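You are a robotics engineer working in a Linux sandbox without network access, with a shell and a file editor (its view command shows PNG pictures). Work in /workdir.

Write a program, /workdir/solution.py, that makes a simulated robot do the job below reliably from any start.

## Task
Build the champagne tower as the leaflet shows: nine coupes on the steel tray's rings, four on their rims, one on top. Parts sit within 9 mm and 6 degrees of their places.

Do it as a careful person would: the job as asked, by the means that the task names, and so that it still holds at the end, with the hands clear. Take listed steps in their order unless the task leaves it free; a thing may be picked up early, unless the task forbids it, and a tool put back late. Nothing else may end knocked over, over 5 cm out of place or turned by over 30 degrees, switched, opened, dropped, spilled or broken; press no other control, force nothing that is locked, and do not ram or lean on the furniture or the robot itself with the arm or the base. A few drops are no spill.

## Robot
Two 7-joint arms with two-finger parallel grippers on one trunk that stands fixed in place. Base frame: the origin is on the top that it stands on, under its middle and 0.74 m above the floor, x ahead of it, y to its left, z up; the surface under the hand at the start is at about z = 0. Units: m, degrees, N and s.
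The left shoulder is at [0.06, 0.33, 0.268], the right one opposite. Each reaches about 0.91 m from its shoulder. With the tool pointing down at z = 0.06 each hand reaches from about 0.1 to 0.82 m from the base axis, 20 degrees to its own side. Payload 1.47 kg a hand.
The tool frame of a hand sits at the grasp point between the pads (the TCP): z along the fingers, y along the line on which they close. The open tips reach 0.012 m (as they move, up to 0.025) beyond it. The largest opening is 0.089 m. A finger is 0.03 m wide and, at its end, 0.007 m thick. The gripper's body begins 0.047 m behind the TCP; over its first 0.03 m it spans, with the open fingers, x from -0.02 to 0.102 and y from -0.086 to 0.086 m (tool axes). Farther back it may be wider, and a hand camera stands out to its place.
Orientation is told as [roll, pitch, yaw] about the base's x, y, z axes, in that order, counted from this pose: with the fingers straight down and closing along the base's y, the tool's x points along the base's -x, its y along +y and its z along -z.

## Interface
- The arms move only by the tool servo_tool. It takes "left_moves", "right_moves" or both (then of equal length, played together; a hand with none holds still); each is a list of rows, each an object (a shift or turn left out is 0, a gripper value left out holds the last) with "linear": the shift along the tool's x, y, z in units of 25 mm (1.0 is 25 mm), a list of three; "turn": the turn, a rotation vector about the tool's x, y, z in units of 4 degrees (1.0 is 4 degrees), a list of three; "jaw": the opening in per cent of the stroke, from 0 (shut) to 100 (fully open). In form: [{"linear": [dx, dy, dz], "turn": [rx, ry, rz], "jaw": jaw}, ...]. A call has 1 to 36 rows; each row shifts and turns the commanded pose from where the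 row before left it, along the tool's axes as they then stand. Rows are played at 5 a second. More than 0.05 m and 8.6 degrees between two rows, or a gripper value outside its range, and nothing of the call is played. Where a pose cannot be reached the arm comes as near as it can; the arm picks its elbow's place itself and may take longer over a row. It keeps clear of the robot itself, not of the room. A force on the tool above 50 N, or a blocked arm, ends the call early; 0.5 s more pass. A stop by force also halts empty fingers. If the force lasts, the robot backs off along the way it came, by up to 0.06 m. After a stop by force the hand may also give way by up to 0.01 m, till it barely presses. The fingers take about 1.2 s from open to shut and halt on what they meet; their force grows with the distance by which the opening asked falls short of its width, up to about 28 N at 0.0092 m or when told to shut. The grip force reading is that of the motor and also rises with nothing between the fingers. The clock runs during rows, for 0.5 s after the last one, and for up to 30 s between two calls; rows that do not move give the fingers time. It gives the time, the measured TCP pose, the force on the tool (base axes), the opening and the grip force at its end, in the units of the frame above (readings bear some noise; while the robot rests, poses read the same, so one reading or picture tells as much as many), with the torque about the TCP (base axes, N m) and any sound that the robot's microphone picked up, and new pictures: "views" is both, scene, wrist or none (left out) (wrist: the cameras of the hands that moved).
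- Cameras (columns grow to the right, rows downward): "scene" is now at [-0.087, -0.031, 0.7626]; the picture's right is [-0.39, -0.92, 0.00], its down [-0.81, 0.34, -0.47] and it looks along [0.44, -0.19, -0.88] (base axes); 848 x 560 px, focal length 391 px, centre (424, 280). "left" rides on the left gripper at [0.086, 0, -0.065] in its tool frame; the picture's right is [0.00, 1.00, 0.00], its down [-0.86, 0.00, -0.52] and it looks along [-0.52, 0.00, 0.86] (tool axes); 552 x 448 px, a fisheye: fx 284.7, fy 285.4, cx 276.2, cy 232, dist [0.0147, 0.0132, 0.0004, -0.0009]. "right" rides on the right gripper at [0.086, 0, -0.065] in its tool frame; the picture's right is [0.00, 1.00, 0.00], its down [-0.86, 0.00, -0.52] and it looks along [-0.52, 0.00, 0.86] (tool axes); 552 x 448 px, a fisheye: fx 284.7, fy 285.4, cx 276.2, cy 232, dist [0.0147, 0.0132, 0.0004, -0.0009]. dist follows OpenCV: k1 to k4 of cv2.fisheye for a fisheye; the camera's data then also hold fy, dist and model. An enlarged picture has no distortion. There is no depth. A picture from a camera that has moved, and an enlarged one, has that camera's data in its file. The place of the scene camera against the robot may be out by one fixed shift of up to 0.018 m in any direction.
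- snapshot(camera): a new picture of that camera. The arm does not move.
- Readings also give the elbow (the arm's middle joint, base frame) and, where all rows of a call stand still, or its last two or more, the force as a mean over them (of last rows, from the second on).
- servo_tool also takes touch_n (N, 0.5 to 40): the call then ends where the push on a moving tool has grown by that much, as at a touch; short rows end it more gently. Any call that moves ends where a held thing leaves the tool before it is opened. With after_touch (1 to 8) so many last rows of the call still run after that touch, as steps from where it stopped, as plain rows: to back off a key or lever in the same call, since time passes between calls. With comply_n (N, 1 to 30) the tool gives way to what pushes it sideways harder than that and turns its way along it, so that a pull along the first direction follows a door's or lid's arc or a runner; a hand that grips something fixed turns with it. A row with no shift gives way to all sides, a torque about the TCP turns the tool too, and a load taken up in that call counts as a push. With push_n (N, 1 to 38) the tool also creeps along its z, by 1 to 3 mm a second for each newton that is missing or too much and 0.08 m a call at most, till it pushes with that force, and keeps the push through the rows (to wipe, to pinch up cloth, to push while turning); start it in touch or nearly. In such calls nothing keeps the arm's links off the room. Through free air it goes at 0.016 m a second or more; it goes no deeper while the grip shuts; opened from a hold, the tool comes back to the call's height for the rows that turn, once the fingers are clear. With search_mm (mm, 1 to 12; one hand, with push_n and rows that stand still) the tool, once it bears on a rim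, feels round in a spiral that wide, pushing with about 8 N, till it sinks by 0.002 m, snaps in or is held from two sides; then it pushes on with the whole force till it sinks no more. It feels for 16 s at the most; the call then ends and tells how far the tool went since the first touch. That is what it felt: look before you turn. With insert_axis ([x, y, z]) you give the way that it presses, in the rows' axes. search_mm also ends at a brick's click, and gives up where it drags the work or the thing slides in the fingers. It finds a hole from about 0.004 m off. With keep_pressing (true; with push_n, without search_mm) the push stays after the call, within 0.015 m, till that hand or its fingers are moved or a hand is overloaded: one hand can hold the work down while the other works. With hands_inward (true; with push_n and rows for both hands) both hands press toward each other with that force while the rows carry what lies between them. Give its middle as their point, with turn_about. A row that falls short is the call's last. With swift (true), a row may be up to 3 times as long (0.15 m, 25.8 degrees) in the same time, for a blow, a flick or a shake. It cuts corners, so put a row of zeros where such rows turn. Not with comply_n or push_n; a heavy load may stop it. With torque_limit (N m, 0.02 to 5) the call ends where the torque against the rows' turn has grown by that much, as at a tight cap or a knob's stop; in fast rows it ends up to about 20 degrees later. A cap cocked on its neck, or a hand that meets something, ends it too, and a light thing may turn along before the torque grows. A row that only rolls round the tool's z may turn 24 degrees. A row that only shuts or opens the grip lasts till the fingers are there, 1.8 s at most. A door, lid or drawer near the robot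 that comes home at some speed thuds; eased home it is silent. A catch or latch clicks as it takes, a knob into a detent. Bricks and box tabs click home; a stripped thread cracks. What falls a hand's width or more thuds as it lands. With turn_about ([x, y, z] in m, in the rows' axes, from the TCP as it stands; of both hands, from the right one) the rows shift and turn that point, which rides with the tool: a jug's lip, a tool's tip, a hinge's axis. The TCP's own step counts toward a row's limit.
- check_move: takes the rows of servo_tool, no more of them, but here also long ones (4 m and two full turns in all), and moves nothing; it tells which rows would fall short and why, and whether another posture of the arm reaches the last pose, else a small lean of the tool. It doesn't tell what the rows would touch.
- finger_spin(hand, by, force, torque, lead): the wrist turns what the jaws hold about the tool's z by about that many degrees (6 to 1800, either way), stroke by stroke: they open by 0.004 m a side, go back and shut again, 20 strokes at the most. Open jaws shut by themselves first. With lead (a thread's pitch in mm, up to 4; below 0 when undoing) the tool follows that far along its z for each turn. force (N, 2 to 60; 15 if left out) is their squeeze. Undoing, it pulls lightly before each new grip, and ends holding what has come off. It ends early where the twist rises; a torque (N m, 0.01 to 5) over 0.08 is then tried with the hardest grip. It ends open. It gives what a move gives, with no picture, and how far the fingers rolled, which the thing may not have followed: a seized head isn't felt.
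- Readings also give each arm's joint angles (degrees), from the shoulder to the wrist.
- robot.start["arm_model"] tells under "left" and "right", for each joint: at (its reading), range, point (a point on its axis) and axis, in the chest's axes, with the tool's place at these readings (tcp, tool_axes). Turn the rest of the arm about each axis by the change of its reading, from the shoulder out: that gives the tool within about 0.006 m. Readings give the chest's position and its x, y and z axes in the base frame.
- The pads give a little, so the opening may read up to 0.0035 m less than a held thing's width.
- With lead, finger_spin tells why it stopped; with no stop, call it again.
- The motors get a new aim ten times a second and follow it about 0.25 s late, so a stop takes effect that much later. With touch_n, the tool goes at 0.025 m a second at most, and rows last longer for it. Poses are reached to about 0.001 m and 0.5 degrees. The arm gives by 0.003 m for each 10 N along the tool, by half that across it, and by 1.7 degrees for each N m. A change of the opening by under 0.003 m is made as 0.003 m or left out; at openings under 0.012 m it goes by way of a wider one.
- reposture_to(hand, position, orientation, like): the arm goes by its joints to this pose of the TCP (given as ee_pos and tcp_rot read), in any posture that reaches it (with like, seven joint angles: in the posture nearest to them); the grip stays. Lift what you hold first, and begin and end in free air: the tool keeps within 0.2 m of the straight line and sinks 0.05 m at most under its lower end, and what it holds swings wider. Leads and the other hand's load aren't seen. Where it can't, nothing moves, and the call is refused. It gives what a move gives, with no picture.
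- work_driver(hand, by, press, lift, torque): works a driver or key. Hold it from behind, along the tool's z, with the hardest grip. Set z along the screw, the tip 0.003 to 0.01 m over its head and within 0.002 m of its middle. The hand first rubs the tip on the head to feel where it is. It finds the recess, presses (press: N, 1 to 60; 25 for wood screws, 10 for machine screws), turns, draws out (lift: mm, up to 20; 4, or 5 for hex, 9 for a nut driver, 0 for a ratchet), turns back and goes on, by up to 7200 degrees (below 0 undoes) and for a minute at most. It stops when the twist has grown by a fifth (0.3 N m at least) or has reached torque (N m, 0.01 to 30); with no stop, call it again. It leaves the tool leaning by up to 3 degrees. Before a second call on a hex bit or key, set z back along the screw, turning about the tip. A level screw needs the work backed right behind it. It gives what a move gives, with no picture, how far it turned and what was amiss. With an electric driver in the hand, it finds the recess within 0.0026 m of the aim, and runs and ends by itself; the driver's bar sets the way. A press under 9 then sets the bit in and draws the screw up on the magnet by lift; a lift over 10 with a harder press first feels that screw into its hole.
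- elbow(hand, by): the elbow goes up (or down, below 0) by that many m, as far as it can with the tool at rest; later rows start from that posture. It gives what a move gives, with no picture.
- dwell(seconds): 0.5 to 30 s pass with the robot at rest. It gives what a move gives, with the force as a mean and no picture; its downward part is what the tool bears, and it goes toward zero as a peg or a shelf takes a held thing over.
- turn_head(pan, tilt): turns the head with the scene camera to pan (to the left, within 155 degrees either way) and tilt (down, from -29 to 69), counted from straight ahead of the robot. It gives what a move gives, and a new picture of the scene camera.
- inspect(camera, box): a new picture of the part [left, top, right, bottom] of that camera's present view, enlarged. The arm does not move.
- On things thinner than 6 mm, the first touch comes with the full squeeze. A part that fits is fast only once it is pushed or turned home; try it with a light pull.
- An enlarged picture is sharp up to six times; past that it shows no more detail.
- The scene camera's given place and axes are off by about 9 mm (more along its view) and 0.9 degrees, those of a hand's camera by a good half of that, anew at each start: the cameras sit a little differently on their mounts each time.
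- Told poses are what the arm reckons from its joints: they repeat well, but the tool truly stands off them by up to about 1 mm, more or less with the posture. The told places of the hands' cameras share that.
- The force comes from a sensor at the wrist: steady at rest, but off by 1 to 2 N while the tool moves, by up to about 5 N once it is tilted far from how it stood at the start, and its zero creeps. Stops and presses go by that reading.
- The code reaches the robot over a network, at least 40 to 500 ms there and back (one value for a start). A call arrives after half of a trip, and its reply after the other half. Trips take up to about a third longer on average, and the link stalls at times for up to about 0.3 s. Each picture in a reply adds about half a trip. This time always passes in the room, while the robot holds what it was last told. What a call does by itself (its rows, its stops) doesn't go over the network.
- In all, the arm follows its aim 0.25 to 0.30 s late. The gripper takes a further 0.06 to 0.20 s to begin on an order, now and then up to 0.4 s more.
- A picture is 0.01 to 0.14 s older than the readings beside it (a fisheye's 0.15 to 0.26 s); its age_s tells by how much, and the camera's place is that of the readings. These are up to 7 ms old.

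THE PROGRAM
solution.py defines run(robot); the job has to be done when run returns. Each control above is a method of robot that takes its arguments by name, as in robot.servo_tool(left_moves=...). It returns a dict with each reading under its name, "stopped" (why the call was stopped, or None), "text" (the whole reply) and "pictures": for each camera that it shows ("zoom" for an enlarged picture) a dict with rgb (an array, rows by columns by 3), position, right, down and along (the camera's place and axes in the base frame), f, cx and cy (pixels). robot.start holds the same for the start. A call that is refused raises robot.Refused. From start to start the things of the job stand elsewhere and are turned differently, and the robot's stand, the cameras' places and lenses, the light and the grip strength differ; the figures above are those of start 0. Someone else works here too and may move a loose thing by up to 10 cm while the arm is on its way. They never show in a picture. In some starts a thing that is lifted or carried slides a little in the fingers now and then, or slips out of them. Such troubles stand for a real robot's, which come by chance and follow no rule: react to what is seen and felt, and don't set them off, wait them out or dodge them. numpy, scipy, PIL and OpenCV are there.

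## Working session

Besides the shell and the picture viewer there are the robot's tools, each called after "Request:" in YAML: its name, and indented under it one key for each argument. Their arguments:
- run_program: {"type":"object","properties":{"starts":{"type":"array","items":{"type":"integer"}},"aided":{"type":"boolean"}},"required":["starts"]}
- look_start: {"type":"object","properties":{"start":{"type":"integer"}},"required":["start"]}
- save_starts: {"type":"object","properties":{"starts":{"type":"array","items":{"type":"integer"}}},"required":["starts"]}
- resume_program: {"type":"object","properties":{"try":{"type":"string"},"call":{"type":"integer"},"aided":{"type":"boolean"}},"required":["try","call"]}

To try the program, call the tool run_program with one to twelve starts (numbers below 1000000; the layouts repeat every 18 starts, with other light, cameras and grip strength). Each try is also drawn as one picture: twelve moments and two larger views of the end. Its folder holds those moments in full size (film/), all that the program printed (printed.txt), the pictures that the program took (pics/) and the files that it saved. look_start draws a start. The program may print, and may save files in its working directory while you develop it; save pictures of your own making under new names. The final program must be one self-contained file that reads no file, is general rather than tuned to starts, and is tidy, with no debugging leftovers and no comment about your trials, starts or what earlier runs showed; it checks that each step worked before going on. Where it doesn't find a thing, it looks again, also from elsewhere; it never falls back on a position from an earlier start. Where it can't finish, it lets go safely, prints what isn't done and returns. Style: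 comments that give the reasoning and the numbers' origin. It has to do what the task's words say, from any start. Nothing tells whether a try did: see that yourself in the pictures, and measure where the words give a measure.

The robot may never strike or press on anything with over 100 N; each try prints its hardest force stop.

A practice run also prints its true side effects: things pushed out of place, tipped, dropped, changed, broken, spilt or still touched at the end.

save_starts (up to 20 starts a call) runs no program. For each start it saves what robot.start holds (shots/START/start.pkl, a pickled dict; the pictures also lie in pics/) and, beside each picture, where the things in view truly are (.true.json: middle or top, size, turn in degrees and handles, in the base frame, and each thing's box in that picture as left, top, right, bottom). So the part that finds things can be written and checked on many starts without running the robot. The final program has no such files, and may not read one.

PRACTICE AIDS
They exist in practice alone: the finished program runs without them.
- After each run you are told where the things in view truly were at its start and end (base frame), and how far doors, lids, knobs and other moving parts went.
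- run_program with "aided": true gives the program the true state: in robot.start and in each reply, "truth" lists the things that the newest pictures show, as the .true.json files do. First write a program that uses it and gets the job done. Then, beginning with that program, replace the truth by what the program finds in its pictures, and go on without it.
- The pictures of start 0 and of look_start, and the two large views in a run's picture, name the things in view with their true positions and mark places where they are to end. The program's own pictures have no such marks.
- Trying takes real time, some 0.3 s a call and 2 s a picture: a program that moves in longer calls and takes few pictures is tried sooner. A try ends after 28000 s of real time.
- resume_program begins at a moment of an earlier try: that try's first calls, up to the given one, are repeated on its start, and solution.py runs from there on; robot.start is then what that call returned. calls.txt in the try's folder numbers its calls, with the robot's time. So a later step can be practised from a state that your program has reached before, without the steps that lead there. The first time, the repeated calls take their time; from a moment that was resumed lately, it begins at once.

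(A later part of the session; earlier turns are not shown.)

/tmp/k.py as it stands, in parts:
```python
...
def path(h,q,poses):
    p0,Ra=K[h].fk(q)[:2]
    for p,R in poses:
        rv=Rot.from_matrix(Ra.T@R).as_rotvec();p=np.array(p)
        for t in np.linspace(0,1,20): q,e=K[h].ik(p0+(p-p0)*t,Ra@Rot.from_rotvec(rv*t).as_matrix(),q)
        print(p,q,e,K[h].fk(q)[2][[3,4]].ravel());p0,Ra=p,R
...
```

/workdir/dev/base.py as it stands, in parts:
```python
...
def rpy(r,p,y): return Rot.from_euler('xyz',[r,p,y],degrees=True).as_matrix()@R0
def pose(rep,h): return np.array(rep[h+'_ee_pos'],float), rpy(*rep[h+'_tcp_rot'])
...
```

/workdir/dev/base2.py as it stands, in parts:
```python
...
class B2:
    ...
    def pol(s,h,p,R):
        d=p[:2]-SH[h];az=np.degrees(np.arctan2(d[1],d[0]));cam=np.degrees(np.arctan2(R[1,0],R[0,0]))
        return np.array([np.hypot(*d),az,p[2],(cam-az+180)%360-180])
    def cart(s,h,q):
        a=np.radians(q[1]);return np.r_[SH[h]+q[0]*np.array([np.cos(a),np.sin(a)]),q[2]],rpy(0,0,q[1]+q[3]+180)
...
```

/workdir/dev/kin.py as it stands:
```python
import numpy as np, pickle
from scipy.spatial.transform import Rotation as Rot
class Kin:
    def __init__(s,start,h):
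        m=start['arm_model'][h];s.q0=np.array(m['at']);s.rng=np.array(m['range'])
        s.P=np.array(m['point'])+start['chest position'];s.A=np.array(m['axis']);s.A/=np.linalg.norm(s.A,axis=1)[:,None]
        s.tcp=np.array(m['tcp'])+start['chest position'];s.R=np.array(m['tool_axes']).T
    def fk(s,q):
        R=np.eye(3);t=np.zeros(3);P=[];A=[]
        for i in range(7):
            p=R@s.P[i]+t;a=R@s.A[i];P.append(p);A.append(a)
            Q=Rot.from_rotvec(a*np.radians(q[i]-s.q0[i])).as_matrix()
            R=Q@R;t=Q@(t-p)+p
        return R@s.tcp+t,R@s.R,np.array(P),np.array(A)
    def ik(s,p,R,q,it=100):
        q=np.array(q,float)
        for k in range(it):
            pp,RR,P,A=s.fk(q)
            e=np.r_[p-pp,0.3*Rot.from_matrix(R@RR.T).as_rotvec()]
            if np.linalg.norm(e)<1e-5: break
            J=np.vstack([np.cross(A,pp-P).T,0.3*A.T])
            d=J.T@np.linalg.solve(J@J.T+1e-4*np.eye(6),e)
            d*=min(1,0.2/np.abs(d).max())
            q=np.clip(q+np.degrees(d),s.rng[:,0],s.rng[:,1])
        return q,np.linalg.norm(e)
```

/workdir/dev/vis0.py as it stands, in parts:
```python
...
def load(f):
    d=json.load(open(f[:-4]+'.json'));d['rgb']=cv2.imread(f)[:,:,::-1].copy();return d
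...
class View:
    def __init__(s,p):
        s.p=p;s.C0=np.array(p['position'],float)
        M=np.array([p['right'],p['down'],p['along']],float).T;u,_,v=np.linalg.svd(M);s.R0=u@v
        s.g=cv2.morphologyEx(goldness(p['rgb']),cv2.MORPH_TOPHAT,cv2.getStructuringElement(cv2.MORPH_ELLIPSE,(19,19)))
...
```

Request:
run_program:
  starts: [0]
  aided: true

```text
start 0: the program ran to its end; ended at 112 s after 46 calls; force stops 0; side effects: none; picture: runs/006_start0/film.png
truly, at the start (base frame, m): square steel tray middle [0.335, -0.3, 0.007], turned 90.0 degrees; gold-rimmed coupe middle [0.224, 0.25, 0.055], turned -16.0 degrees; gold-rimmed coupe middle [0.205, 0.084, 0.055], turned 165.0 degrees; gold-rimmed coupe middle [0.333, 0.037, 0.055], turned -180.0 degrees; gold-rimmed coupe middle [0.452, 0.136, 0.055], turned 83.0 degrees; gold-rimmed coupe middle [0.059, -0.16, 0.055], turned -137.0 degrees; gold-rimmed coupe middle [0.335, -0.068, 0.055], turned -48.0 degrees; gold-rimmed coupe middle [0.463, -0.082, 0.055], turned -3.0 degrees; gold-rimmed coupe middle [0.321, -0.814, 0.055], turned 149.0 degrees; gold-rimmed coupe middle [0.212, -0.677, 0.055], turned 52.0 degrees; gold-rimmed coupe middle [0.335, -0.65, 0.055], turned 100.0 degrees; gold-rimmed coupe middle [0.468, -0.706, 0.055], turned 6.0 degrees; gold-rimmed coupe middle [0.199, -0.537, 0.055], turned 174.0 degrees; gold-rimmed coupe middle [0.335, -0.532, 0.055], turned -149.0 degrees; gold-rimmed coupe middle [0.461, -0.529, 0.055], turned -112.0 degrees; leaflet middle [0.027, -0.655, 0.133], turned 91.0 degrees
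truly, at the end (base frame, m): square steel tray middle [0.335, -0.3, 0.007], turned 90.0 degrees; gold-rimmed coupe middle [0.224, 0.25, 0.055], turned -16.0 degrees; gold-rimmed coupe middle [0.205, 0.084, 0.055], turned 165.0 degrees; gold-rimmed coupe middle [0.326, 0.047, 0.055], turned 180.0 degrees; gold-rimmed coupe middle [0.452, 0.136, 0.055], turned 83.0 degrees; gold-rimmed coupe middle [0.059, -0.16, 0.055], turned -137.0 degrees; gold-rimmed coupe middle [0.335, -0.068, 0.055], turned -48.0 degrees; gold-rimmed coupe middle [0.46, -0.084, 0.055], turned -2.0 degrees; gold-rimmed coupe middle [0.321, -0.814, 0.055], turned 149.0 degrees; gold-rimmed coupe middle [0.212, -0.677, 0.055], turned 52.0 degrees; gold-rimmed coupe middle [0.335, -0.65, 0.055], turned 100.0 degrees; gold-rimmed coupe middle [0.468, -0.706, 0.055], turned 6.0 degrees; gold-rimmed coupe middle [0.199, -0.537, 0.055], turned 174.0 degrees; gold-rimmed coupe middle [0.335, -0.532, 0.055], turned -149.0 degrees; gold-rimmed coupe middle [0.461, -0.529, 0.055], turned -112.0 degrees; slotted spoon middle [0.349, 0.825, 0.02], turned 0.0 degrees
   0.     0.  -135.1] F [0.1, -0.2, -1.5] gap 0.0072 [ -7.  16.  68. 125. -19.  50.  27.] None []
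   TRUE [0.331, 0.041, 0.072] 6 [0.01, 0.134]
right [0.304 0.066 0.116] 45 err [1.7 1.2 3.6] [ 3.00e-01  1.00e-01 -1.35e+02] F [-2.6, 1.2, 6.9] gap 0.0072 [ -4.  18.  65. 126. -22.  48.  30.] None []
right [0.304 0.066 0.116] 45 err [1.5 1.3 3.6] [ 6.00e-01  1.00e-01 -1.35e+02] F [-0.3, 0.3, -0.2] gap 0.0199 [ -4.  18.  64. 126. -22.  49.  30.] None []
   TRUE [0.328, 0.045, 0.057] 2 [-0.001, 0.114]
right [0.304 0.066 0.26 ] 45 err [ 2.2 -0.9 -0.5] [ 1.000e-01  1.000e-01 -1.352e+02] F [0.1, 0.0, -0.1] gap 0.0196 [-18.  -7.  73. 114.   7.  68.   8.] None []
right [ 0.059 -0.119  0.26 ] 0 err [121.5 129.1  -0.5] [  -0.5    0.3 -154.1] F [0.3, 0.0, -0.1] gap 0.0196 [  5. -41.  52. 132.  32.  78.  15.] stopped in row 6 (right hand): the arm was blocked (upper arm on something outside); the commanded pose is now the measured one ['stopped in row 6 (right hand): the arm was blocked (upper arm on something outside); the commanded pose is now the measured one']
right [ 0.059 -0.119  0.16 ] 0 err [122.9 130.5   0.3] [  -0.5    0.4 -154.1] F [0.0, -0.1, 0.2] gap 0.0196 [  2. -37.  64. 143.  38.  61.  14.] None []
right [ 0.059 -0.119  0.121] 0 err [ 1.225e+02  1.307e+02 -1.000e-01] [  -0.5    0.4 -154.1] F [0.1, -0.1, 0.0] gap 0.0196 [ -1. -32.  71. 146.  40.  52.  14.] None []
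right [ 0.059 -0.119  0.121] 0 err [ 1.225e+02  1.307e+02 -1.000e-01] [  -0.5    0.4 -154.1] F [0.0, -0.2, 0.0] gap 0.0 [ -1. -32.  71. 146.  40.  52.  14.] None []
   TRUE [0.059, -0.16, 0.055] 0 [0.0, 0.111]
right [ 0.059 -0.119  0.26 ] 0 err [122.1 129.9   0.3] [  -0.5    0.4 -154.2] F [0.0, 0.0, 0.0] gap 0.0 [  5. -41.  51. 132.  32.  78.  16.] None []
right [ 0.283 -0.3    0.26 ] -90 err [178.5 246.2   0.8] [ -0.5  -0.5 116.3] F [-0.1, 0.0, -0.1] gap 0.0 [-66. -28.  87. 108.  30.  75.  76.] None []
right [ 0.283 -0.3    0.128] -90 err [180.8 249.4   6.5] [ -0.7  -0.7 116.1] F [-3.4, 1.2, 13.7] gap 0.0 [-77. -34. 104. 119.  40.  59.  70.] None []
right [ 0.283 -0.3    0.127] -90 err [180.9 249.3   7.4] [ -0.7  -0.7 116.1] F [-3.5, 1.3, 13.5] gap 0.0 [-77. -34. 104. 119.  40.  59.  70.] None []
right [ 0.283 -0.3    0.127] -90 err [181.2 249.7   8.7] [ -0.7  -0.8 116.1] F [0.6, 0.9, 2.4] gap 0.0196 [-77. -34. 104. 119.  40.  59.  70.] None []
right [ 0.283 -0.3    0.2  ] -90 err [179.  246.9   1.1] [ -0.3  -0.5 116.1] F [0.2, -0.1, -0.1] gap 0.0199 [-70. -30.  94. 114.  34.  67.  74.] None []
```

```bash
cd /workdir/runs/006_start0; head -42 printed.txt | sed 's/  */ /g; s/None \[\]//' | cut -c1-190; ls pics | grep png | tr '\n' ' '; cd pics; python3 -c "
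import cv2,glob,numpy as np
s=[cv2.imread(f) for f in sorted(glob.glob('*scene.png'))]
r=[cv2.imread(f) for f in sorted(glob.glob('*left.png'))]
cv2.imwrite('/tmp/b.png',np.vstack([np.hstack(r[1:4]),np.hstack(s[1:3])[:,:1656]]))
"
```

```text
right [ 0.07 -0.73 0.36] 180 err [ 0.6 -0.1 0.3] [-0.1 -0.1 -0.1] F [0.0, 0.0, 0.0] gap 0.0196 [-87. -15. -1. 111. -0. 84. 92.] 
left [0.3 0.05 0.36] 0 err [ 0.3 -0.3 1.1] [-1.000e-01 0.000e+00 1.798e+02] F [0.1, 0.0, 0.1] gap 0.0887 [ 26. -22. 19. 116. 7. 86. 42.] 
left [ 0.3 -0.15 0.36] 20 err [0.4 0.1 0.2] [ 1.000e-01 1.000e-01 -1.601e+02] F [0.3, 0.0, 0.3] gap 0.0887 [35. 15. 34. 80. -8. 88. 89.] 
left [0.27 0.54 0.35] 45 err [-0.2 -0.8 0. ] [ 1.000e-01 0.000e+00 -1.349e+02] F [0.3, -0.2, 0.2] gap 0.0887 [-14. -38. -20. 128. -13. 89. 15.] 
right [ 0.3 -0.66 0.33] -50 err [ 0.3 -0.2 -0.2] [0.000e+00 1.000e-01 1.298e+02] F [0.0, -0.1, 0.0] gap 0.0196 [-57. -14. 3. 115. 1. 79. -4.] 
right [ 0.335 -0.38 0.3 ] -90 err [ 1. -0.7 0.2] [-0.1 0.1 90.1] F [0.2, -0.2, 0.0] gap 0.0196 [-51. -47. 28. 138. 20. 85. 57.] 
right [ 0.35 -0.3 0.3 ] 0 err [ 1.5 -0.7 0. ] [ 0.4 0.2 179.8] F [0.0, -0.3, 0.2] gap 0.0196 [-24. -41. 22. 137. 14. 81. -9.] 
right [ 0.335 -0.22 0.3 ] 90 err [ 1.6 -0.7 0.3] [ 0.1 -0.2 -90.2] F [0.1, -0.1, 0.1] gap 0.0196 [ 3. -37. 14. 137. 8. 80. -77.] 
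right [0.33 0. 0.33] 50 err [ 2.2 -0.8 0. ] [ 0.2 0. -129.9] F [0.1, -0.1, -0.1] gap 0.0196 [ -2. -15. 46. 111. 11. 80. -9.] 
right [0.33 0.15 0.3 ] -10 err [ 2.5 -0.7 -0.7] [ 0. 0.2 169.8] F [0.0, -0.1, 0.0] gap 0.0196 [ 16. 22. 56. 86. -19. 81. 83.] 
right [0.304 0.066 0.16 ] 45 err [ 2.3 -1.4 -0.4] [ 0. 0.2 -135.1] F [0.1, -0.1, -0.1] gap 0.0196 [-10. 11. 70. 124. -13. 53. 23.] 
right [0.304 0.066 0.123] 45 err [ 2.5 -1.3 -0.4] [ 0. 0.2 -135.1] F [-0.1, -0.1, -0.2] gap 0.0196 [ -4. 16. 64. 126. -20. 48. 28.] 
right [0.304 0.066 0.123] 45 err [ 2.5 -1.1 -0.4] [-1.00e-01 3.00e-01 -1.35e+02] F [-0.4, 0.2, 0.0] gap 0.0055 [ -5. 16. 65. 126. -20. 48. 28.] 
 TRUE [0.335, 0.037, 0.056] 0 [0.0, 0.111]
right [0.304 0.066 0.143] 45 err [ 2. -1.1 -0.7] [-1.000e-01 2.000e-01 -1.351e+02] F [0.2, -0.3, -1.7] gap 0.0055 [ -7. 13. 68. 125. -16. 50. 25.] 
 TRUE [0.334, 0.037, 0.075] 1 [0.019, 0.131]
right [0.304 0.066 0.124] 45 err [ 2.1 -1.2 -1.1] [-1.000e-01 2.000e-01 -1.351e+02] F [0.0, 0.1, -1.4] gap 0.0055 [ -4. 16. 64. 126. -20. 48. 28.] 
right [0.304 0.066 0.124] 45 err [ 2.2 -1.2 -1.1] [-1.000e-01 2.000e-01 -1.351e+02] F [-0.1, 0.0, -0.1] gap 0.0199 [ -4. 16. 64. 126. -20. 48. 28.] 
 TRUE [0.334, 0.037, 0.055] 0 [0.0, 0.111]
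right [0.304 0.066 0.16 ] 45 err [ 2.6 -1.1 -0.8] [-1.000e-01 2.000e-01 -1.351e+02] F [-0.1, 0.0, -0.1] gap 0.0199 [-11. 11. 71. 124. -14. 53. 23.] 
right [0.304 0.066 0.119] 45 err [ 2. -1.2 -0.6] [-1.000e-01 2.000e-01 -1.351e+02] F [0.1, 0.0, 0.1] gap 0.0199 [ -4. 17. 64. 126. -21. 48. 29.] 
right [0.304 0.066 0.119] 45 err [ 1.9 -1.1 -0.6] [-1.00e-01 2.00e-01 -1.35e+02] F [-0.3, 0.5, 0.1] gap 0.0051 [ -4. 17. 64. 126. -21. 48. 29.] 
 TRUE [0.334, 0.037, 0.055] 0 [0.0, 0.111]
right [0.304 0.066 0.139] 45 err [ 2.2 -1.3 -1.2] [ -0.2 0.2 -135.1] F [-0.1, -0.1, -1.5] gap 0.0051 [ -7. 14. 68. 126. -17. 50. 26.] 
 TRUE [0.334, 0.037, 0.075] 0 [0.019, 0.131]
right [0.304 0.066 0.12 ] 45 err [ 2.5 -0.8 -0.8] [ -0.2 0.2 -135.1] F [-0.1, 0.1, -1.4] gap 0.0051 [ -4. 17. 64. 126. -21. 48. 28.] 
right [0.304 0.066 0.12 ] 45 err [ 2.5 -0.8 -0.8] [ -0.2 0.2 -135.1] F [-0.1, -0.1, 0.0] gap 0.0199 [ -4. 17. 64. 126. -21. 48. 28.] 
 TRUE [0.334, 0.038, 0.055] 0 [0.0, 0.111]
right [0.304 0.066 0.16 ] 45 err [ 2.4 -0.9 -0.7] [ 0.000e+00 -1.000e-01 -1.351e+02] F [0.0, -0.1, -0.1] gap 0.0199 [-10. 11. 70. 124. -13. 53. 23.] 
right [0.304 0.066 0.117] 45 err [ 2.4 -1. -0.6] [ 0.000e+00 -1.000e-01 -1.351e+02] F [0.0, 0.1, 0.0] gap 0.0199 [ -4. 18. 64. 126. -22. 48. 29.] 
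right [0.304 0.066 0.117] 45 err [ 2.4 -0.9 -0.4] [ 1.000e-01 0.000e+00 -1.351e+02] F [-0.3, 0.3, 0.7] gap 0.0065 [ -4. 18. 64. 126. -22. 48. 29.] 
 TRUE [0.334, 0.037, 0.056] 0 [0.0, 0.111]
right [0.304 0.066 0.137] 45 err [ 2.6 -0.6 -1. ] [-1.000e-01 -1.000e-01 -1.351e+02] F [0.0, -0.1, -1.5] gap 0.0061 [ -7. 15. 67. 125. -18. 50. 27.] 
 TRUE [0.334, 0.039, 0.074] 2 [0.016, 0.131]
right [0.304 0.066 0.118] 45 err [ 2.6 -0.5 0.2] [ 0. 0. -135.1] F [-0.6, 0.5, 1.0] gap 0.0061 [ -4. 18. 64. 126. -22. 48. 29.] 
right [0.304 0.066 0.118] 45 err [ 2.5 -0.9 -0.9] [ 0. 0. -135.1] F [0.2, -0.2, 0.0] gap 0.0199 [ -4. 18. 64. 126. -22. 48. 29.] 
 TRUE [0.333, 0.039, 0.055] 0 [0.0, 0.111]
right [0.304 0.066 0.16 ] 45 err [ 2.5 -0.7 -1.2] [ 1.000e-01 0.000e+00 -1.351e+02] F [-0.1, 0.1, -0.1] gap 0.0199 [-10. 11. 70. 124. -13. 53. 23.] 
right [0.304 0.066 0.115] 45 err [ 2.3 -0.4 -0.9] [ 0. 0. -135.1] F [0.0, 0.1, 0.0] gap 0.0199 [ -3. 18. 63. 126. -22. 48. 29.] 
right [0.304 0.066 0.115] 45 err [ 2.4 -0.5 -0.5] [ 0.3 0. -135. ] F [0.1, 0.0, 1.0] gap 0.008 [ -3. 18. 63. 126. -22. 48. 29.] 
 TRUE [0.334, 0.038, 0.056] 0 [0.0, 0.112]
right [0.304 0.066 0.135] 45 err [ 2.5 -1. -0.6] [ 0. 0. -135.1] F [0.1, -0.2, -1.5] gap 0.0072 [ -7. 16. 68. 125. -19. 50. 27.] 
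000_left.png 000_right.png 000_scene.png 002_left.png 004_left.png 005_left.png 007_scene.png 008_right.png 009_right.png 011_right.png 012_right.png 014_right.png 015_right.png 019_right.png 021_right.png 023_right.png 027_right.png 029_right.png 031_right.png 035_right.png 037_right.png 039_right.png 043_right.png 045_right.png 047_right.png 050_right.png 051_right.png 054_right.png 055_right.png 055_scene.png 056_right.png 057_right.png 060_right.png 061_right.png 
```

View /tmp/b.png

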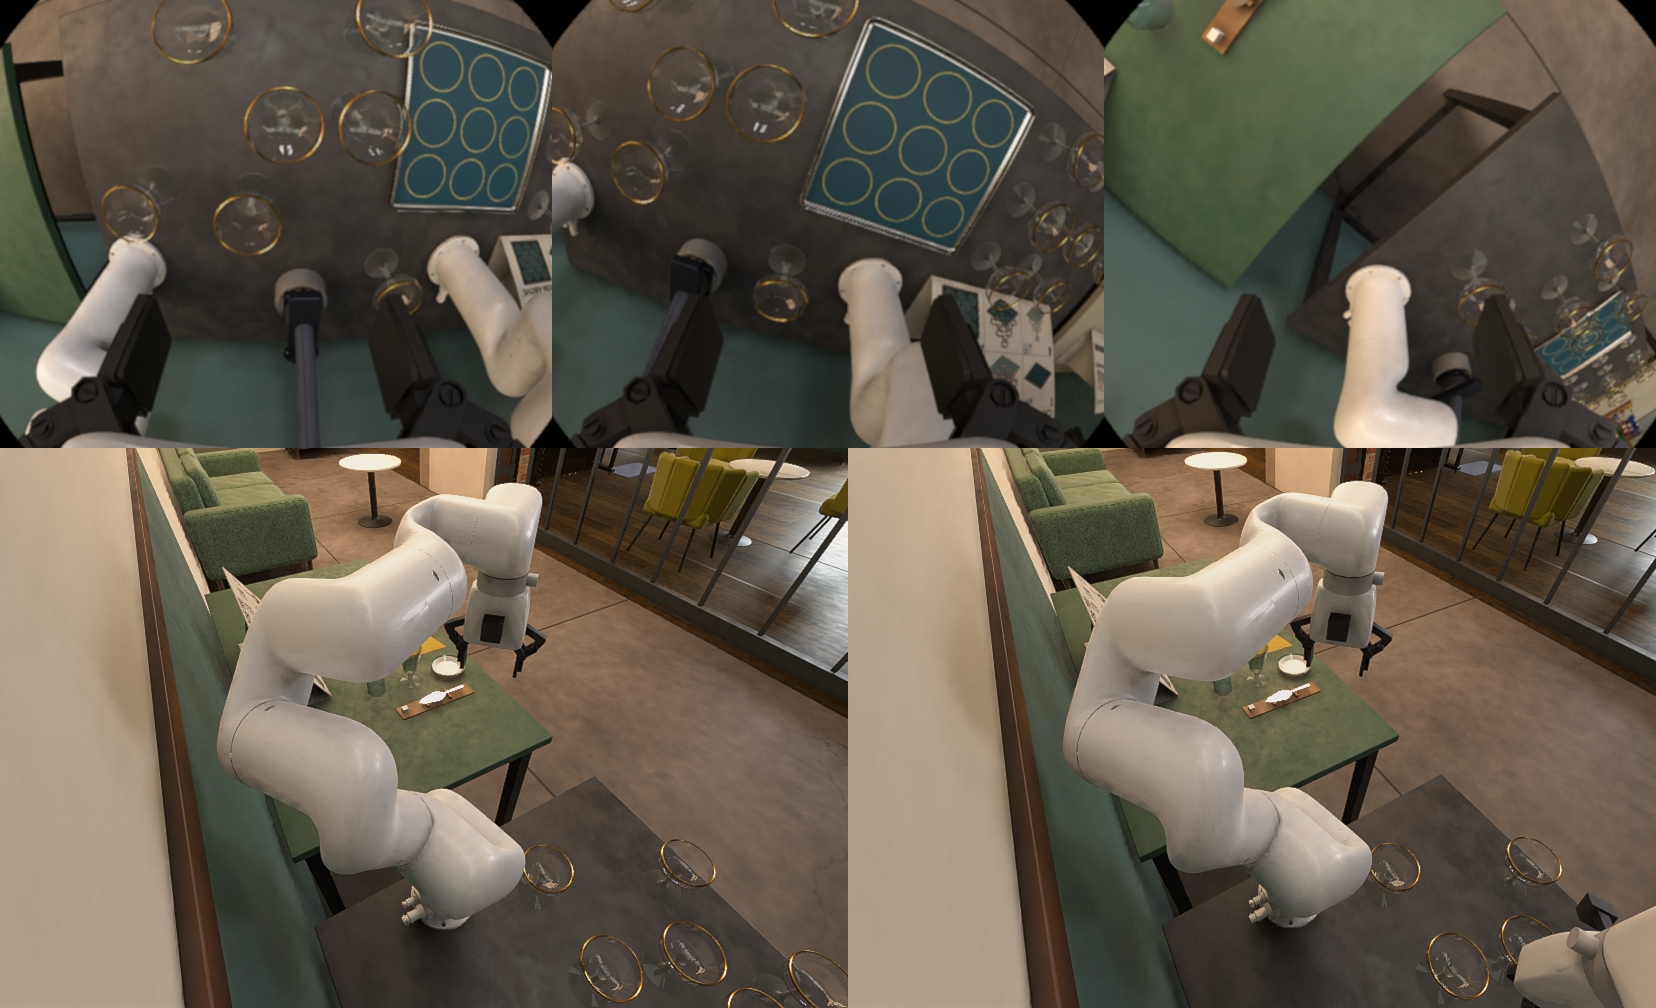

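```bash
cd /workdir; cat > /tmp/w.py <<'E'
import sys;sys.path.insert(0,'dev')
from vis0 import *
def proj(p,X):
    x=(X-p['position'])@np.array([p['right'],p['down'],p['along']]).T
    return np.stack([p['f']*x[...,0]/x[...,2]+p['cx'],p['f']*x[...,1]/x[...,2]+p['cy']],-1)
ims=[]
for s in range(18):
    p=load(f'shots/{s}/pics/000_scene.png')
    xs=np.arange(.65,-.35,-.004);ys=np.arange(.5,-1.05,-.004)
    X=np.stack(list(np.meshgrid(xs,ys,indexing='ij'))+[np.zeros((len(xs),len(ys)))],-1)
    u=proj(p,X).astype(np.float32);im=cv2.remap(p['rgb'][:,:,::-1].copy(),u[...,0],u[...,1],1)
    im=np.clip(im*1.6,0,255).astype(np.uint8)
    for x in(-.1,-.2,.5): cv2.line(im,(0,int((.65-x)/.004)),(len(ys),int((.65-x)/.004)),(0,255,255),1)
    cv2.putText(im,str(s),(3,18),0,.6,(255,255,255));ims.append(im)
ims+=[ims[0]*0]*2
cv2.imwrite('/tmp/b.png',np.vstack([np.hstack(ims[i*4:i*4+4]) for i in range(5)]))
p=load('runs/006_start0/pics/007_scene.png')
M=np.array([p['right'],p['down'],p['along']]);print(p['position'])
for nm,uv in dict(rail_lo_edge=[(137,2),(258,558)],rail_up_edge=[(128,2),(203,558)],floor=[(165,40),(205,130)],tab=[(317,480),(325,555)]).items():
  for u,v in uv:
    d=np.array([(u-p['cx'])/p['f'],(v-p['cy'])/p['f'],1])@M
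    print(nm,[(z,(p['position']+d*(z-p['position'][2])/d[2]).round(3)[:2].tolist()) for z in(-.74,0,.3,.4)])
E
python3 /tmp/w.py
```

```text
[-0.1095, 0.0885, 0.7876]
rail_lo_edge [(-0.74, [-0.39, 9.686]), (0, [-0.254, 5.037]), (0.3, [-0.199, 3.152]), (0.4, [-0.181, 2.524])]
rail_lo_edge [(-0.74, [-0.46, 0.554]), (0, [-0.29, 0.329]), (0.3, [-0.221, 0.237]), (0.4, [-0.198, 0.207])]
rail_up_edge [(-0.74, [-0.526, 9.764]), (0, [-0.324, 5.077]), (0.3, [-0.242, 3.177]), (0.4, [-0.215, 2.543])]
rail_up_edge [(-0.74, [-0.614, 0.642]), (0, [-0.37, 0.374]), (0.3, [-0.271, 0.265]), (0.4, [-0.238, 0.229])]
floor [(-0.74, [-0.18, 6.964]), (0, [-0.146, 3.633]), (0.3, [-0.132, 2.283]), (0.4, [-0.127, 1.833])]
floor [(-0.74, [-0.132, 3.874]), (0, [-0.121, 2.04]), (0.3, [-0.117, 1.297]), (0.4, [-0.115, 1.049])]
tab [(-0.74, [-0.218, 0.685]), (0, [-0.165, 0.396]), (0.3, [-0.144, 0.279]), (0.4, [-0.137, 0.24])]
tab [(-0.74, [-0.27, 0.455]), (0, [-0.192, 0.277]), (0.3, [-0.161, 0.205]), (0.4, [-0.15, 0.181])]
```

View /tmp/b.png

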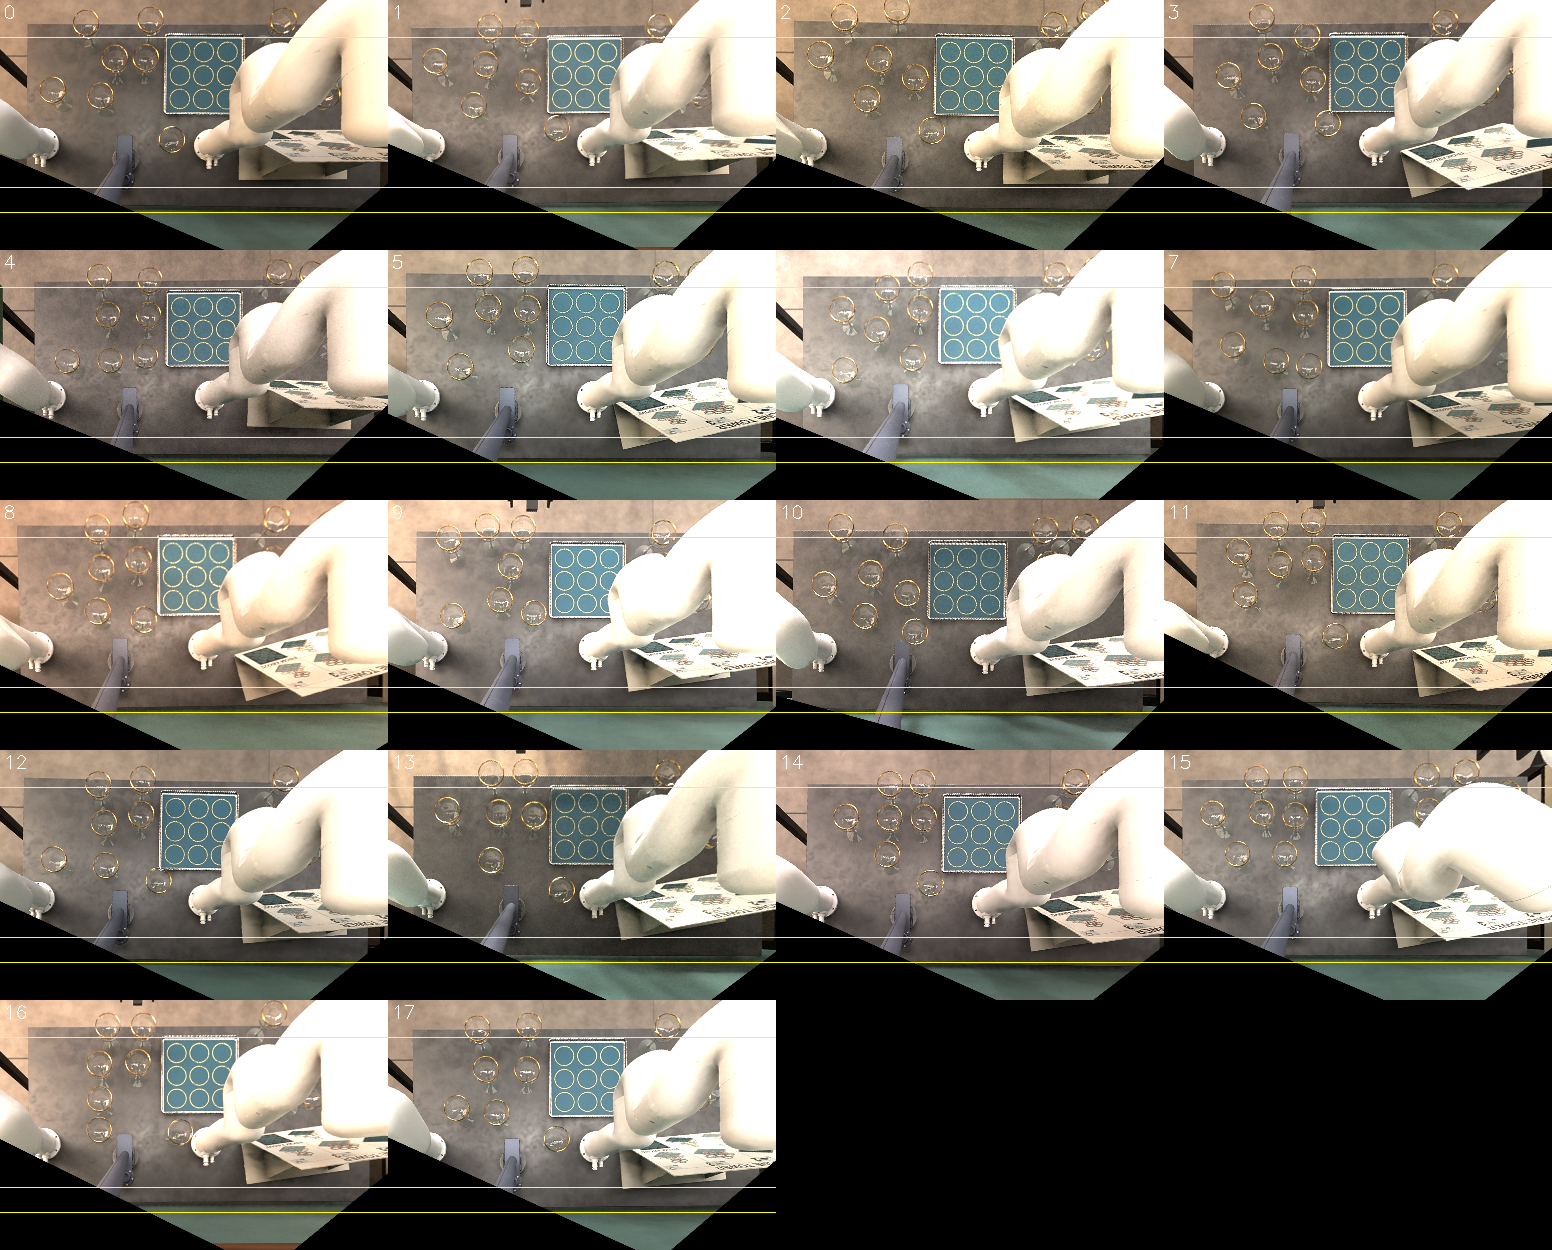

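```bash
cd /workdir; cat dev/base.py dev/base2.py dev/kin.py > solution.py; cat >> solution.py <<'E'
def run(robot):
    b=B2(robot);K=Kin(robot.start,'right');log=[]
    def go(p,cam,**kw):
        q0=b.last['right_joint angles'];a=b.cmd['right']
        l=b.go('right',p,cam,**kw);log.append((q0,a,b.cmd['right'],l['right_joint angles']))
        b.cmd['right']=pose(l,'right')
    def rep(p,cam,seed):
        R=rpy(0,0,cam+180);q,e=K.ik(np.array(p),R,seed);t=b.last['t']
        try:
            b.last=l=robot.reposture_to(hand='right',position=list(p),orientation=[0,0,(cam+360)%360-180],like=[float(x) for x in q])
            print('REP',np.round(q),'->',l['right_joint angles'],l['right_ee_pos'],l['right_tcp_rot'],round(l['t']-t,1),l['stopped'],[x for x in l['text'].split('\n') if 'hand' in x or 'post' in x])
            b.cmd['right']=pose(l,'right')
        except robot.Refused as e: print('refused',e)
    b.go('right',[0.07,-0.73,0.36],180,jaw=22)
    b.go('left',[0.27,0.54,0.35],45)
    robot.turn_head(pan=-75,tilt=45)
    go([0.30,-0.66,0.33],-50)
    go([0.42,-0.33,0.30],0)
    go([0.42,-0.33,0.30],60)
    go([0.42,-0.33,0.30],-60)
    go([0.42,-0.33,0.15],-60)
    go([0.42,-0.33,0.30],0)
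    go([0.33,0.0,0.30],50)
    go([0.33,0.15,0.30],50)
    go([0.42,-0.33,0.30],0)
    rep([0.42,-0.33,0.30],0,[0,-25,0,125,0,80,0]);robot.snapshot(camera='scene')
    go([0.42,-0.33,0.30],0,still=15)
    rep([0.42,-0.33,0.30],0,[70,-40,-55,125,-30,80,30]);robot.snapshot(camera='scene')
    go([0.42,-0.33,0.30],0,still=15)
    go([0.35,-0.33,0.28],0,views='scene')
    go([0.42,-0.33,0.30],0)
    rep([0.42,-0.33,0.30],0,[-70,-40,55,125,30,80,-30]);robot.snapshot(camera='scene')
    go([0.35,-0.33,0.28],0,views='scene')
    go([0.42,-0.33,0.30],0)
    b.last=l=robot.elbow(hand='right',by=.05);print(l['right_joint angles'],l['right_elbow'],l['right_ee_pos'],l['t'])
    rep([0.33,0.0,0.30],50,[50,-10,0,115,0,80,0])
    go([0.33,0.0,0.17],50)
    go([0.33,0.0,0.30],50)
    rep([0.30,-0.66,0.30],-50,[-50,-10,0,115,0,80,0])
    rep([0.30,-0.66,0.30],-20,[-50,-10,0,115,0,80,0])
    pickle.dump(log,open('log.pkl','wb'))
E
```

```text
(no output)
```

Request:
run_program:
  starts: [0]

```text
start 0: the program ran to its end; ended at 75 s after 30 calls; force stops 0; side effects: none; picture: runs/007_start0/film.png
truly, at the start (base frame, m): square steel tray middle [0.335, -0.3, 0.007], turned 90.0 degrees; gold-rimmed coupe middle [0.224, 0.25, 0.055], turned -16.0 degrees; gold-rimmed coupe middle [0.205, 0.084, 0.055], turned 165.0 degrees; gold-rimmed coupe middle [0.333, 0.037, 0.055], turned -180.0 degrees; gold-rimmed coupe middle [0.452, 0.136, 0.055], turned 83.0 degrees; gold-rimmed coupe middle [0.059, -0.16, 0.055], turned -137.0 degrees; gold-rimmed coupe middle [0.335, -0.068, 0.055], turned -48.0 degrees; gold-rimmed coupe middle [0.463, -0.082, 0.055], turned -3.0 degrees; gold-rimmed coupe middle [0.321, -0.814, 0.055], turned 149.0 degrees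; gold-rimmed coupe middle [0.212, -0.677, 0.055], turned 52.0 degrees; gold-rimmed coupe middle [0.335, -0.65, 0.055], turned 100.0 degrees; gold-rimmed coupe middle [0.468, -0.706, 0.055], turned 6.0 degrees; gold-rimmed coupe middle [0.199, -0.537, 0.055], turned 174.0 degrees; gold-rimmed coupe middle [0.335, -0.532, 0.055], turned -149.0 degrees; gold-rimmed coupe middle [0.461, -0.529, 0.055], turned -112.0 degrees; leaflet middle [0.027, -0.655, 0.133], turned 91.0 degrees
truly, at the end (base frame, m): square steel tray middle [0.335, -0.3, 0.007], turned 90.0 degrees; gold-rimmed coupe middle [0.224, 0.25, 0.055], turned -16.0 degrees; gold-rimmed coupe middle [0.205, 0.084, 0.055], turned 165.0 degrees; gold-rimmed coupe middle [0.333, 0.037, 0.055], turned -180.0 degrees; gold-rimmed coupe middle [0.452, 0.136, 0.055], turned 83.0 degrees; gold-rimmed coupe middle [0.059, -0.16, 0.055], turned -137.0 degrees; gold-rimmed coupe middle [0.335, -0.068, 0.055], turned -48.0 degrees; gold-rimmed coupe middle [0.463, -0.082, 0.055], turned -3.0 degrees; gold-rimmed coupe middle [0.321, -0.814, 0.055], turned 149.0 degrees; gold-rimmed coupe middle [0.212, -0.677, 0.055], turned 52.0 degrees; gold-rimmed coupe middle [0.335, -0.65, 0.055], turned 100.0 degrees; gold-rimmed coupe middle [0.468, -0.706, 0.055], turned 6.0 degrees; gold-rimmed coupe middle [0.199, -0.537, 0.055], turned 174.0 degrees; gold-rimmed coupe middle [0.335, -0.532, 0.055], turned -149.0 degrees; gold-rimmed coupe middle [0.461, -0.529, 0.055], turned -112.0 degrees; leaflet middle [0.027, -0.655, 0.133], turned 91.0 degrees
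 18.  77. -14.] None []
right [0.33 0.15 0.3 ] 50 err [ 0.2  0.3 -0.6] [   0.3    0.2 -130. ] F [0.1, -0.1, -0.1] gap 0.0196 [ 10.  27.  66.  86. -25.  83.  27.] None []
right [ 0.42 -0.33  0.3 ] 0 err [-0.4 -0.2 -0.1] [   0.2   -0.2 -180. ] F [0.2, -0.1, 0.1] gap 0.0196 [-42. -29.  34. 127.  16.  78. -15.] None []
REP [ -0. -23.  -0. 128.  -0.  75.  -0.] -> [0.3, -23.2, -0.1, 127.8, -0.2, 75.3, 0.3] [0.4202, -0.3297, 0.2999] [0.2, 0.1, 180.0] 1.6 None []
right [ 0.42 -0.33  0.3 ] 0 err [0.3 0.2 0.1] [-3.0e-01 -1.0e-01  1.8e+02] F [0.0, 0.0, 0.0] gap 0.0196 [  0. -23.  -0. 128.   0.  76.  -0.] None []
REP [ 68. -42. -50. 126. -31.  85.  29.] -> [63.8, -39.3, -47.6, 126.2, -28.2, 83.5, 27.2] [0.4199, -0.33, 0.2997] [0.1, 0.1, 179.7] 2.0 None []
right [ 0.42 -0.33  0.3 ] 0 err [-0.2  0.1 -0.1] [ 1.000e-01  1.000e-01 -1.798e+02] F [0.0, -0.2, -0.1] gap 0.0196 [ 64. -39. -48. 126. -28.  84.  27.] None []
right [ 0.35 -0.33  0.28] 0 err [ 0.1  0.3 -0.2] [  -0.2   -0.3 -179.8] F [0.0, 0.0, -0.1] gap 0.0196 [ 56. -52. -39. 139. -29.  87.  31.] None []
right [ 0.42 -0.33  0.3 ] 0 err [ 0.4 -0.8  1.5] [  0.2   0.  179.7] F [0.1, 0.1, -0.1] gap 0.0196 [ 64. -39. -48. 126. -28.  84.  27.] None []
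REP [-68. -42.  50. 126.  31.  85. -29.] -> [-64.0, -39.3, 48.0, 126.1, 28.0, 83.5, -26.9] [0.4203, -0.3298, 0.2991] [0.2, -0.1, -179.9] 3.2 None []
right [ 0.35 -0.33  0.28] 0 err [-0.5  0.2  0.5] [  -0.4    0.2 -179.9] F [0.0, 0.0, 0.1] gap 0.0196 [-56. -52.  38. 139.  30.  87. -32.] None []
right [ 0.42 -0.33  0.3 ] 0 err [ 0.5 -0.7 -0.3] [   0.2    0.  -179.9] F [-0.2, 0.2, -0.1] gap 0.0196 [-64. -39.  48. 126.  28.  83. -27.] None []
[-29.8, -25.8, 24.5, 127.5, 10.4, 76.4, -9.7] [-0.0021, -0.2689, 0.5529] [0.4205, -0.3308, 0.3] 62.9
REP [ 50. -10.   0. 116.   0.  74.   1.] -> [48.8, -10.2, 1.8, 116.0, 0.3, 74.2, 0.5] [0.3304, -0.0002, 0.2998] [0.0, -0.1, -130.0] 2.3 None []
right [0.33 0.   0.17] 50 err [-0.3  0.2  0.1] [-1.000e-01  0.000e+00 -1.301e+02] F [0.0, 0.0, 0.0] gap 0.0196 [ 48.  -4.   3. 132.   0.  52.   0.] None []
right [0.33 0.   0.3 ] 50 err [-0.1 -0.   0.2] [-1.000e-01  0.000e+00 -1.301e+02] F [0.0, -0.2, 0.0] gap 0.0196 [ 47. -10.   4. 116.   1.  74.   0.] None []
REP [-52. -14.  -2. 119.  -1.  74.  -4.] -> [-49.7, -13.8, -3.6, 119.5, -1.0, 74.3, -2.9] [0.3009, -0.6593, 0.3002] [0.1, 0.0, 129.9] 3.5 None []
REP [-49. -14.  -4. 119.  -1.  74. -33.] -> [-46.1, -13.9, -7.0, 119.5, -1.9, 74.3, -32.2] [0.2998, -0.6601, 0.2998] [0.1, -0.1, 159.9] 2.2 None []
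```

```bash
cd /workdir; cat > /tmp/f.py <<'E'
import sys;sys.path.insert(0,'dev')
from kin import *;from base import *
exec(open('dev/base2.py').read())
from scipy.optimize import least_squares
np.set_printoptions(precision=1,suppress=True,linewidth=150)
st=pickle.load(open('shots/0/start.pkl','rb'));K=Kin(st,'right');log=pickle.load(open('runs/007_start0/log.pkl','rb'))
b=B2.__new__(B2)
def sim(q,a,c,W,we):
    q=np.array(q,float);a=b.pol('right',*a);c=b.pol('right',*c)
    for t in np.linspace(0,1,15)[1:]:
        p,R=b.cart('right',a+(c-a)*t)
        for k in range(2):
            pp,RR,P,A=K.fk(q);e=np.r_[p-pp,Rot.from_matrix(R@RR.T).as_rotvec()]
            J=np.vstack([np.cross(A,pp-P).T,A.T]);Je=np.cross(A,P[3]-P).T;Je[:,3:]=0
            Wi=np.linalg.inv(np.diag(W)+we*Je.T@Je)
            q+=np.degrees(Wi@J.T@np.linalg.solve(J@Wi@J.T,e))
    return q
def res(x): return np.concatenate([(sim(l[0],l[1],l[2],np.exp(np.r_[x[:6],0]),x[6]**2)-l[3]) for l in log])
print(res(np.zeros(7)).reshape(-1,7))
r=least_squares(lambda x:np.r_[res(x),x*.3],np.r_[np.zeros(6),1],max_nfev=15);print(np.exp(r.x),r.x[6]**2);print(np.c_[[l[3] for l in log],res(r.x).reshape(-1,7)])
E
python3 /tmp/f.py; cd runs/007_start0/pics;  python3 -c "
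import cv2,glob,numpy as np
print(sorted(glob.glob('*scene.png')))
s=[cv2.imread(f) for f in sorted(glob.glob('*scene.png'))]
cv2.imwrite('/tmp/b.png',np.vstack([np.hstack(s[1:3]),np.hstack([s[4],s[6]])]))
"
```

```text
[[-3.6 -0.2  3.   0.1  0.9  0.  -0.8]
 [ 1.8  0.2 -1.5  0.2 -0.6  0.   0.4]
 [ 0.1  0.1 -0.1 -0.1  0.   0.2  0.1]
 [ 1.2  0.5 -0.7 -0.  -0.8 -0.2  0.9]
 [ 0.  -0.2 -0.1  0.2  0.3 -0.  -0.2]
 [-0.3  0.1  0.2 -0.3 -0.1  0.3 -0.4]
 [-0.2  0.   0.3 -0.  -0.3 -0.2  0.3]
 [-0.4  0.3  0.5 -0.2 -0.   0.4  0.1]
 [-3.  -1.   2.  -0.   1.6  0.2 -1.5]
 [ 0.1 -0.2  0.   0.1 -0.3 -0.2  0.2]
 [ 0.2  0.1 -0.2 -0.2  0.1  0.1  0.2]
 [-0.2 -0.1  0.3  0.2 -0.1 -0.1  0.2]
 [ 0.2 -0.1 -0.2  0.3  0.  -0.2 -0.2]
 [-0.3 -0.1  0.4 -0.1 -0.1 -0.1  0.1]
 [ 0.1  0.  -0.1 -0.   0.1  0.1  0.1]
 [ 1.  -0.1 -1.   0.  -0.2 -0.   0.1]
 [ 0.8 -0.  -0.8  0.  -0.2 -0.   0.1]]
[ 0.8  0.3  0.8  1.7  0.4  0.2 80.2] 19.224193244919757
[[-57.4 -13.7   3.1 114.5   0.6  79.2  -4.5  -1.4  -0.1   1.1   0.1   0.4   0.   -0.4]
 [-33.7 -26.5  27.5 127.3  12.1  76.7 -11.3   1.8   0.2  -1.5   0.2  -0.6   0.    0.4]
 [-22.3 -24.7  18.4 127.7   7.7  75.8 -67.5   0.8   0.2  -0.7  -0.1  -0.2   0.2   0.4]
 [-47.3 -30.8  37.4 127.1  18.7  78.8  42.1  -0.1   0.    0.1  -0.1  -0.2   0.1   0.3]
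 [-48.7 -21.7  47.7 145.3  20.3  51.6  43.9   0.1  -0.2  -0.1   0.2   0.3  -0.   -0.2]
 [-35.5 -27.3  28.8 127.7  13.2  76.8 -12.1   0.6   0.4  -0.5  -0.3  -0.4   0.2  -0. ]
 [-14.3 -20.5  55.9 115.5  17.7  77.1 -14.4  -0.9  -0.3   0.8  -0.1   0.   -0.1  -0. ]
 [ 10.4  26.8  65.6  86.2 -24.8  82.6  26.8  -0.4   0.4   0.7  -0.2  -0.1   0.4   0.1]
 [-42.2 -28.9  34.  127.1  15.8  78.2 -15.1  -0.1  -0.1  -0.1   0.1   0.2  -0.2  -0.2]
 [  0.2 -23.   -0.3 127.6   0.2  75.6  -0.1   0.1  -0.2   0.    0.1  -0.3  -0.2   0.2]
 [ 63.7 -39.4 -47.6 126.2 -28.2  83.5  26.7   0.2   0.1  -0.1  -0.2   0.1   0.1   0.2]
 [ 55.9 -52.1 -38.8 139.  -29.4  86.7  31.4  -0.1  -0.1   0.2   0.2  -0.2  -0.1   0.3]
 [ 63.6 -39.1 -47.5 125.8 -28.1  83.8  27.    0.1  -0.   -0.1   0.3   0.1  -0.3  -0.3]
 [-55.6 -52.2  38.2 139.3  29.7  86.7 -31.9  -0.4  -0.1   0.4  -0.1  -0.   -0.    0.1]
 [-63.9 -39.2  47.8 126.1  27.9  83.4 -26.9   0.4   0.2  -0.3  -0.   -0.    0.1   0.2]
 [ 47.8  -4.    2.9 131.6   0.4  52.5   0.5   1.   -0.1  -1.    0.   -0.2  -0.    0.1]
 [ 46.9 -10.2   3.5 116.    0.7  74.2   0.2   0.8  -0.   -0.8   0.   -0.2  -0.    0.1]]
['000_scene.png', '004_scene.png', '019_scene.png', '023_scene.png', '025_scene.png', '028_scene.png', '029_scene.png']
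```

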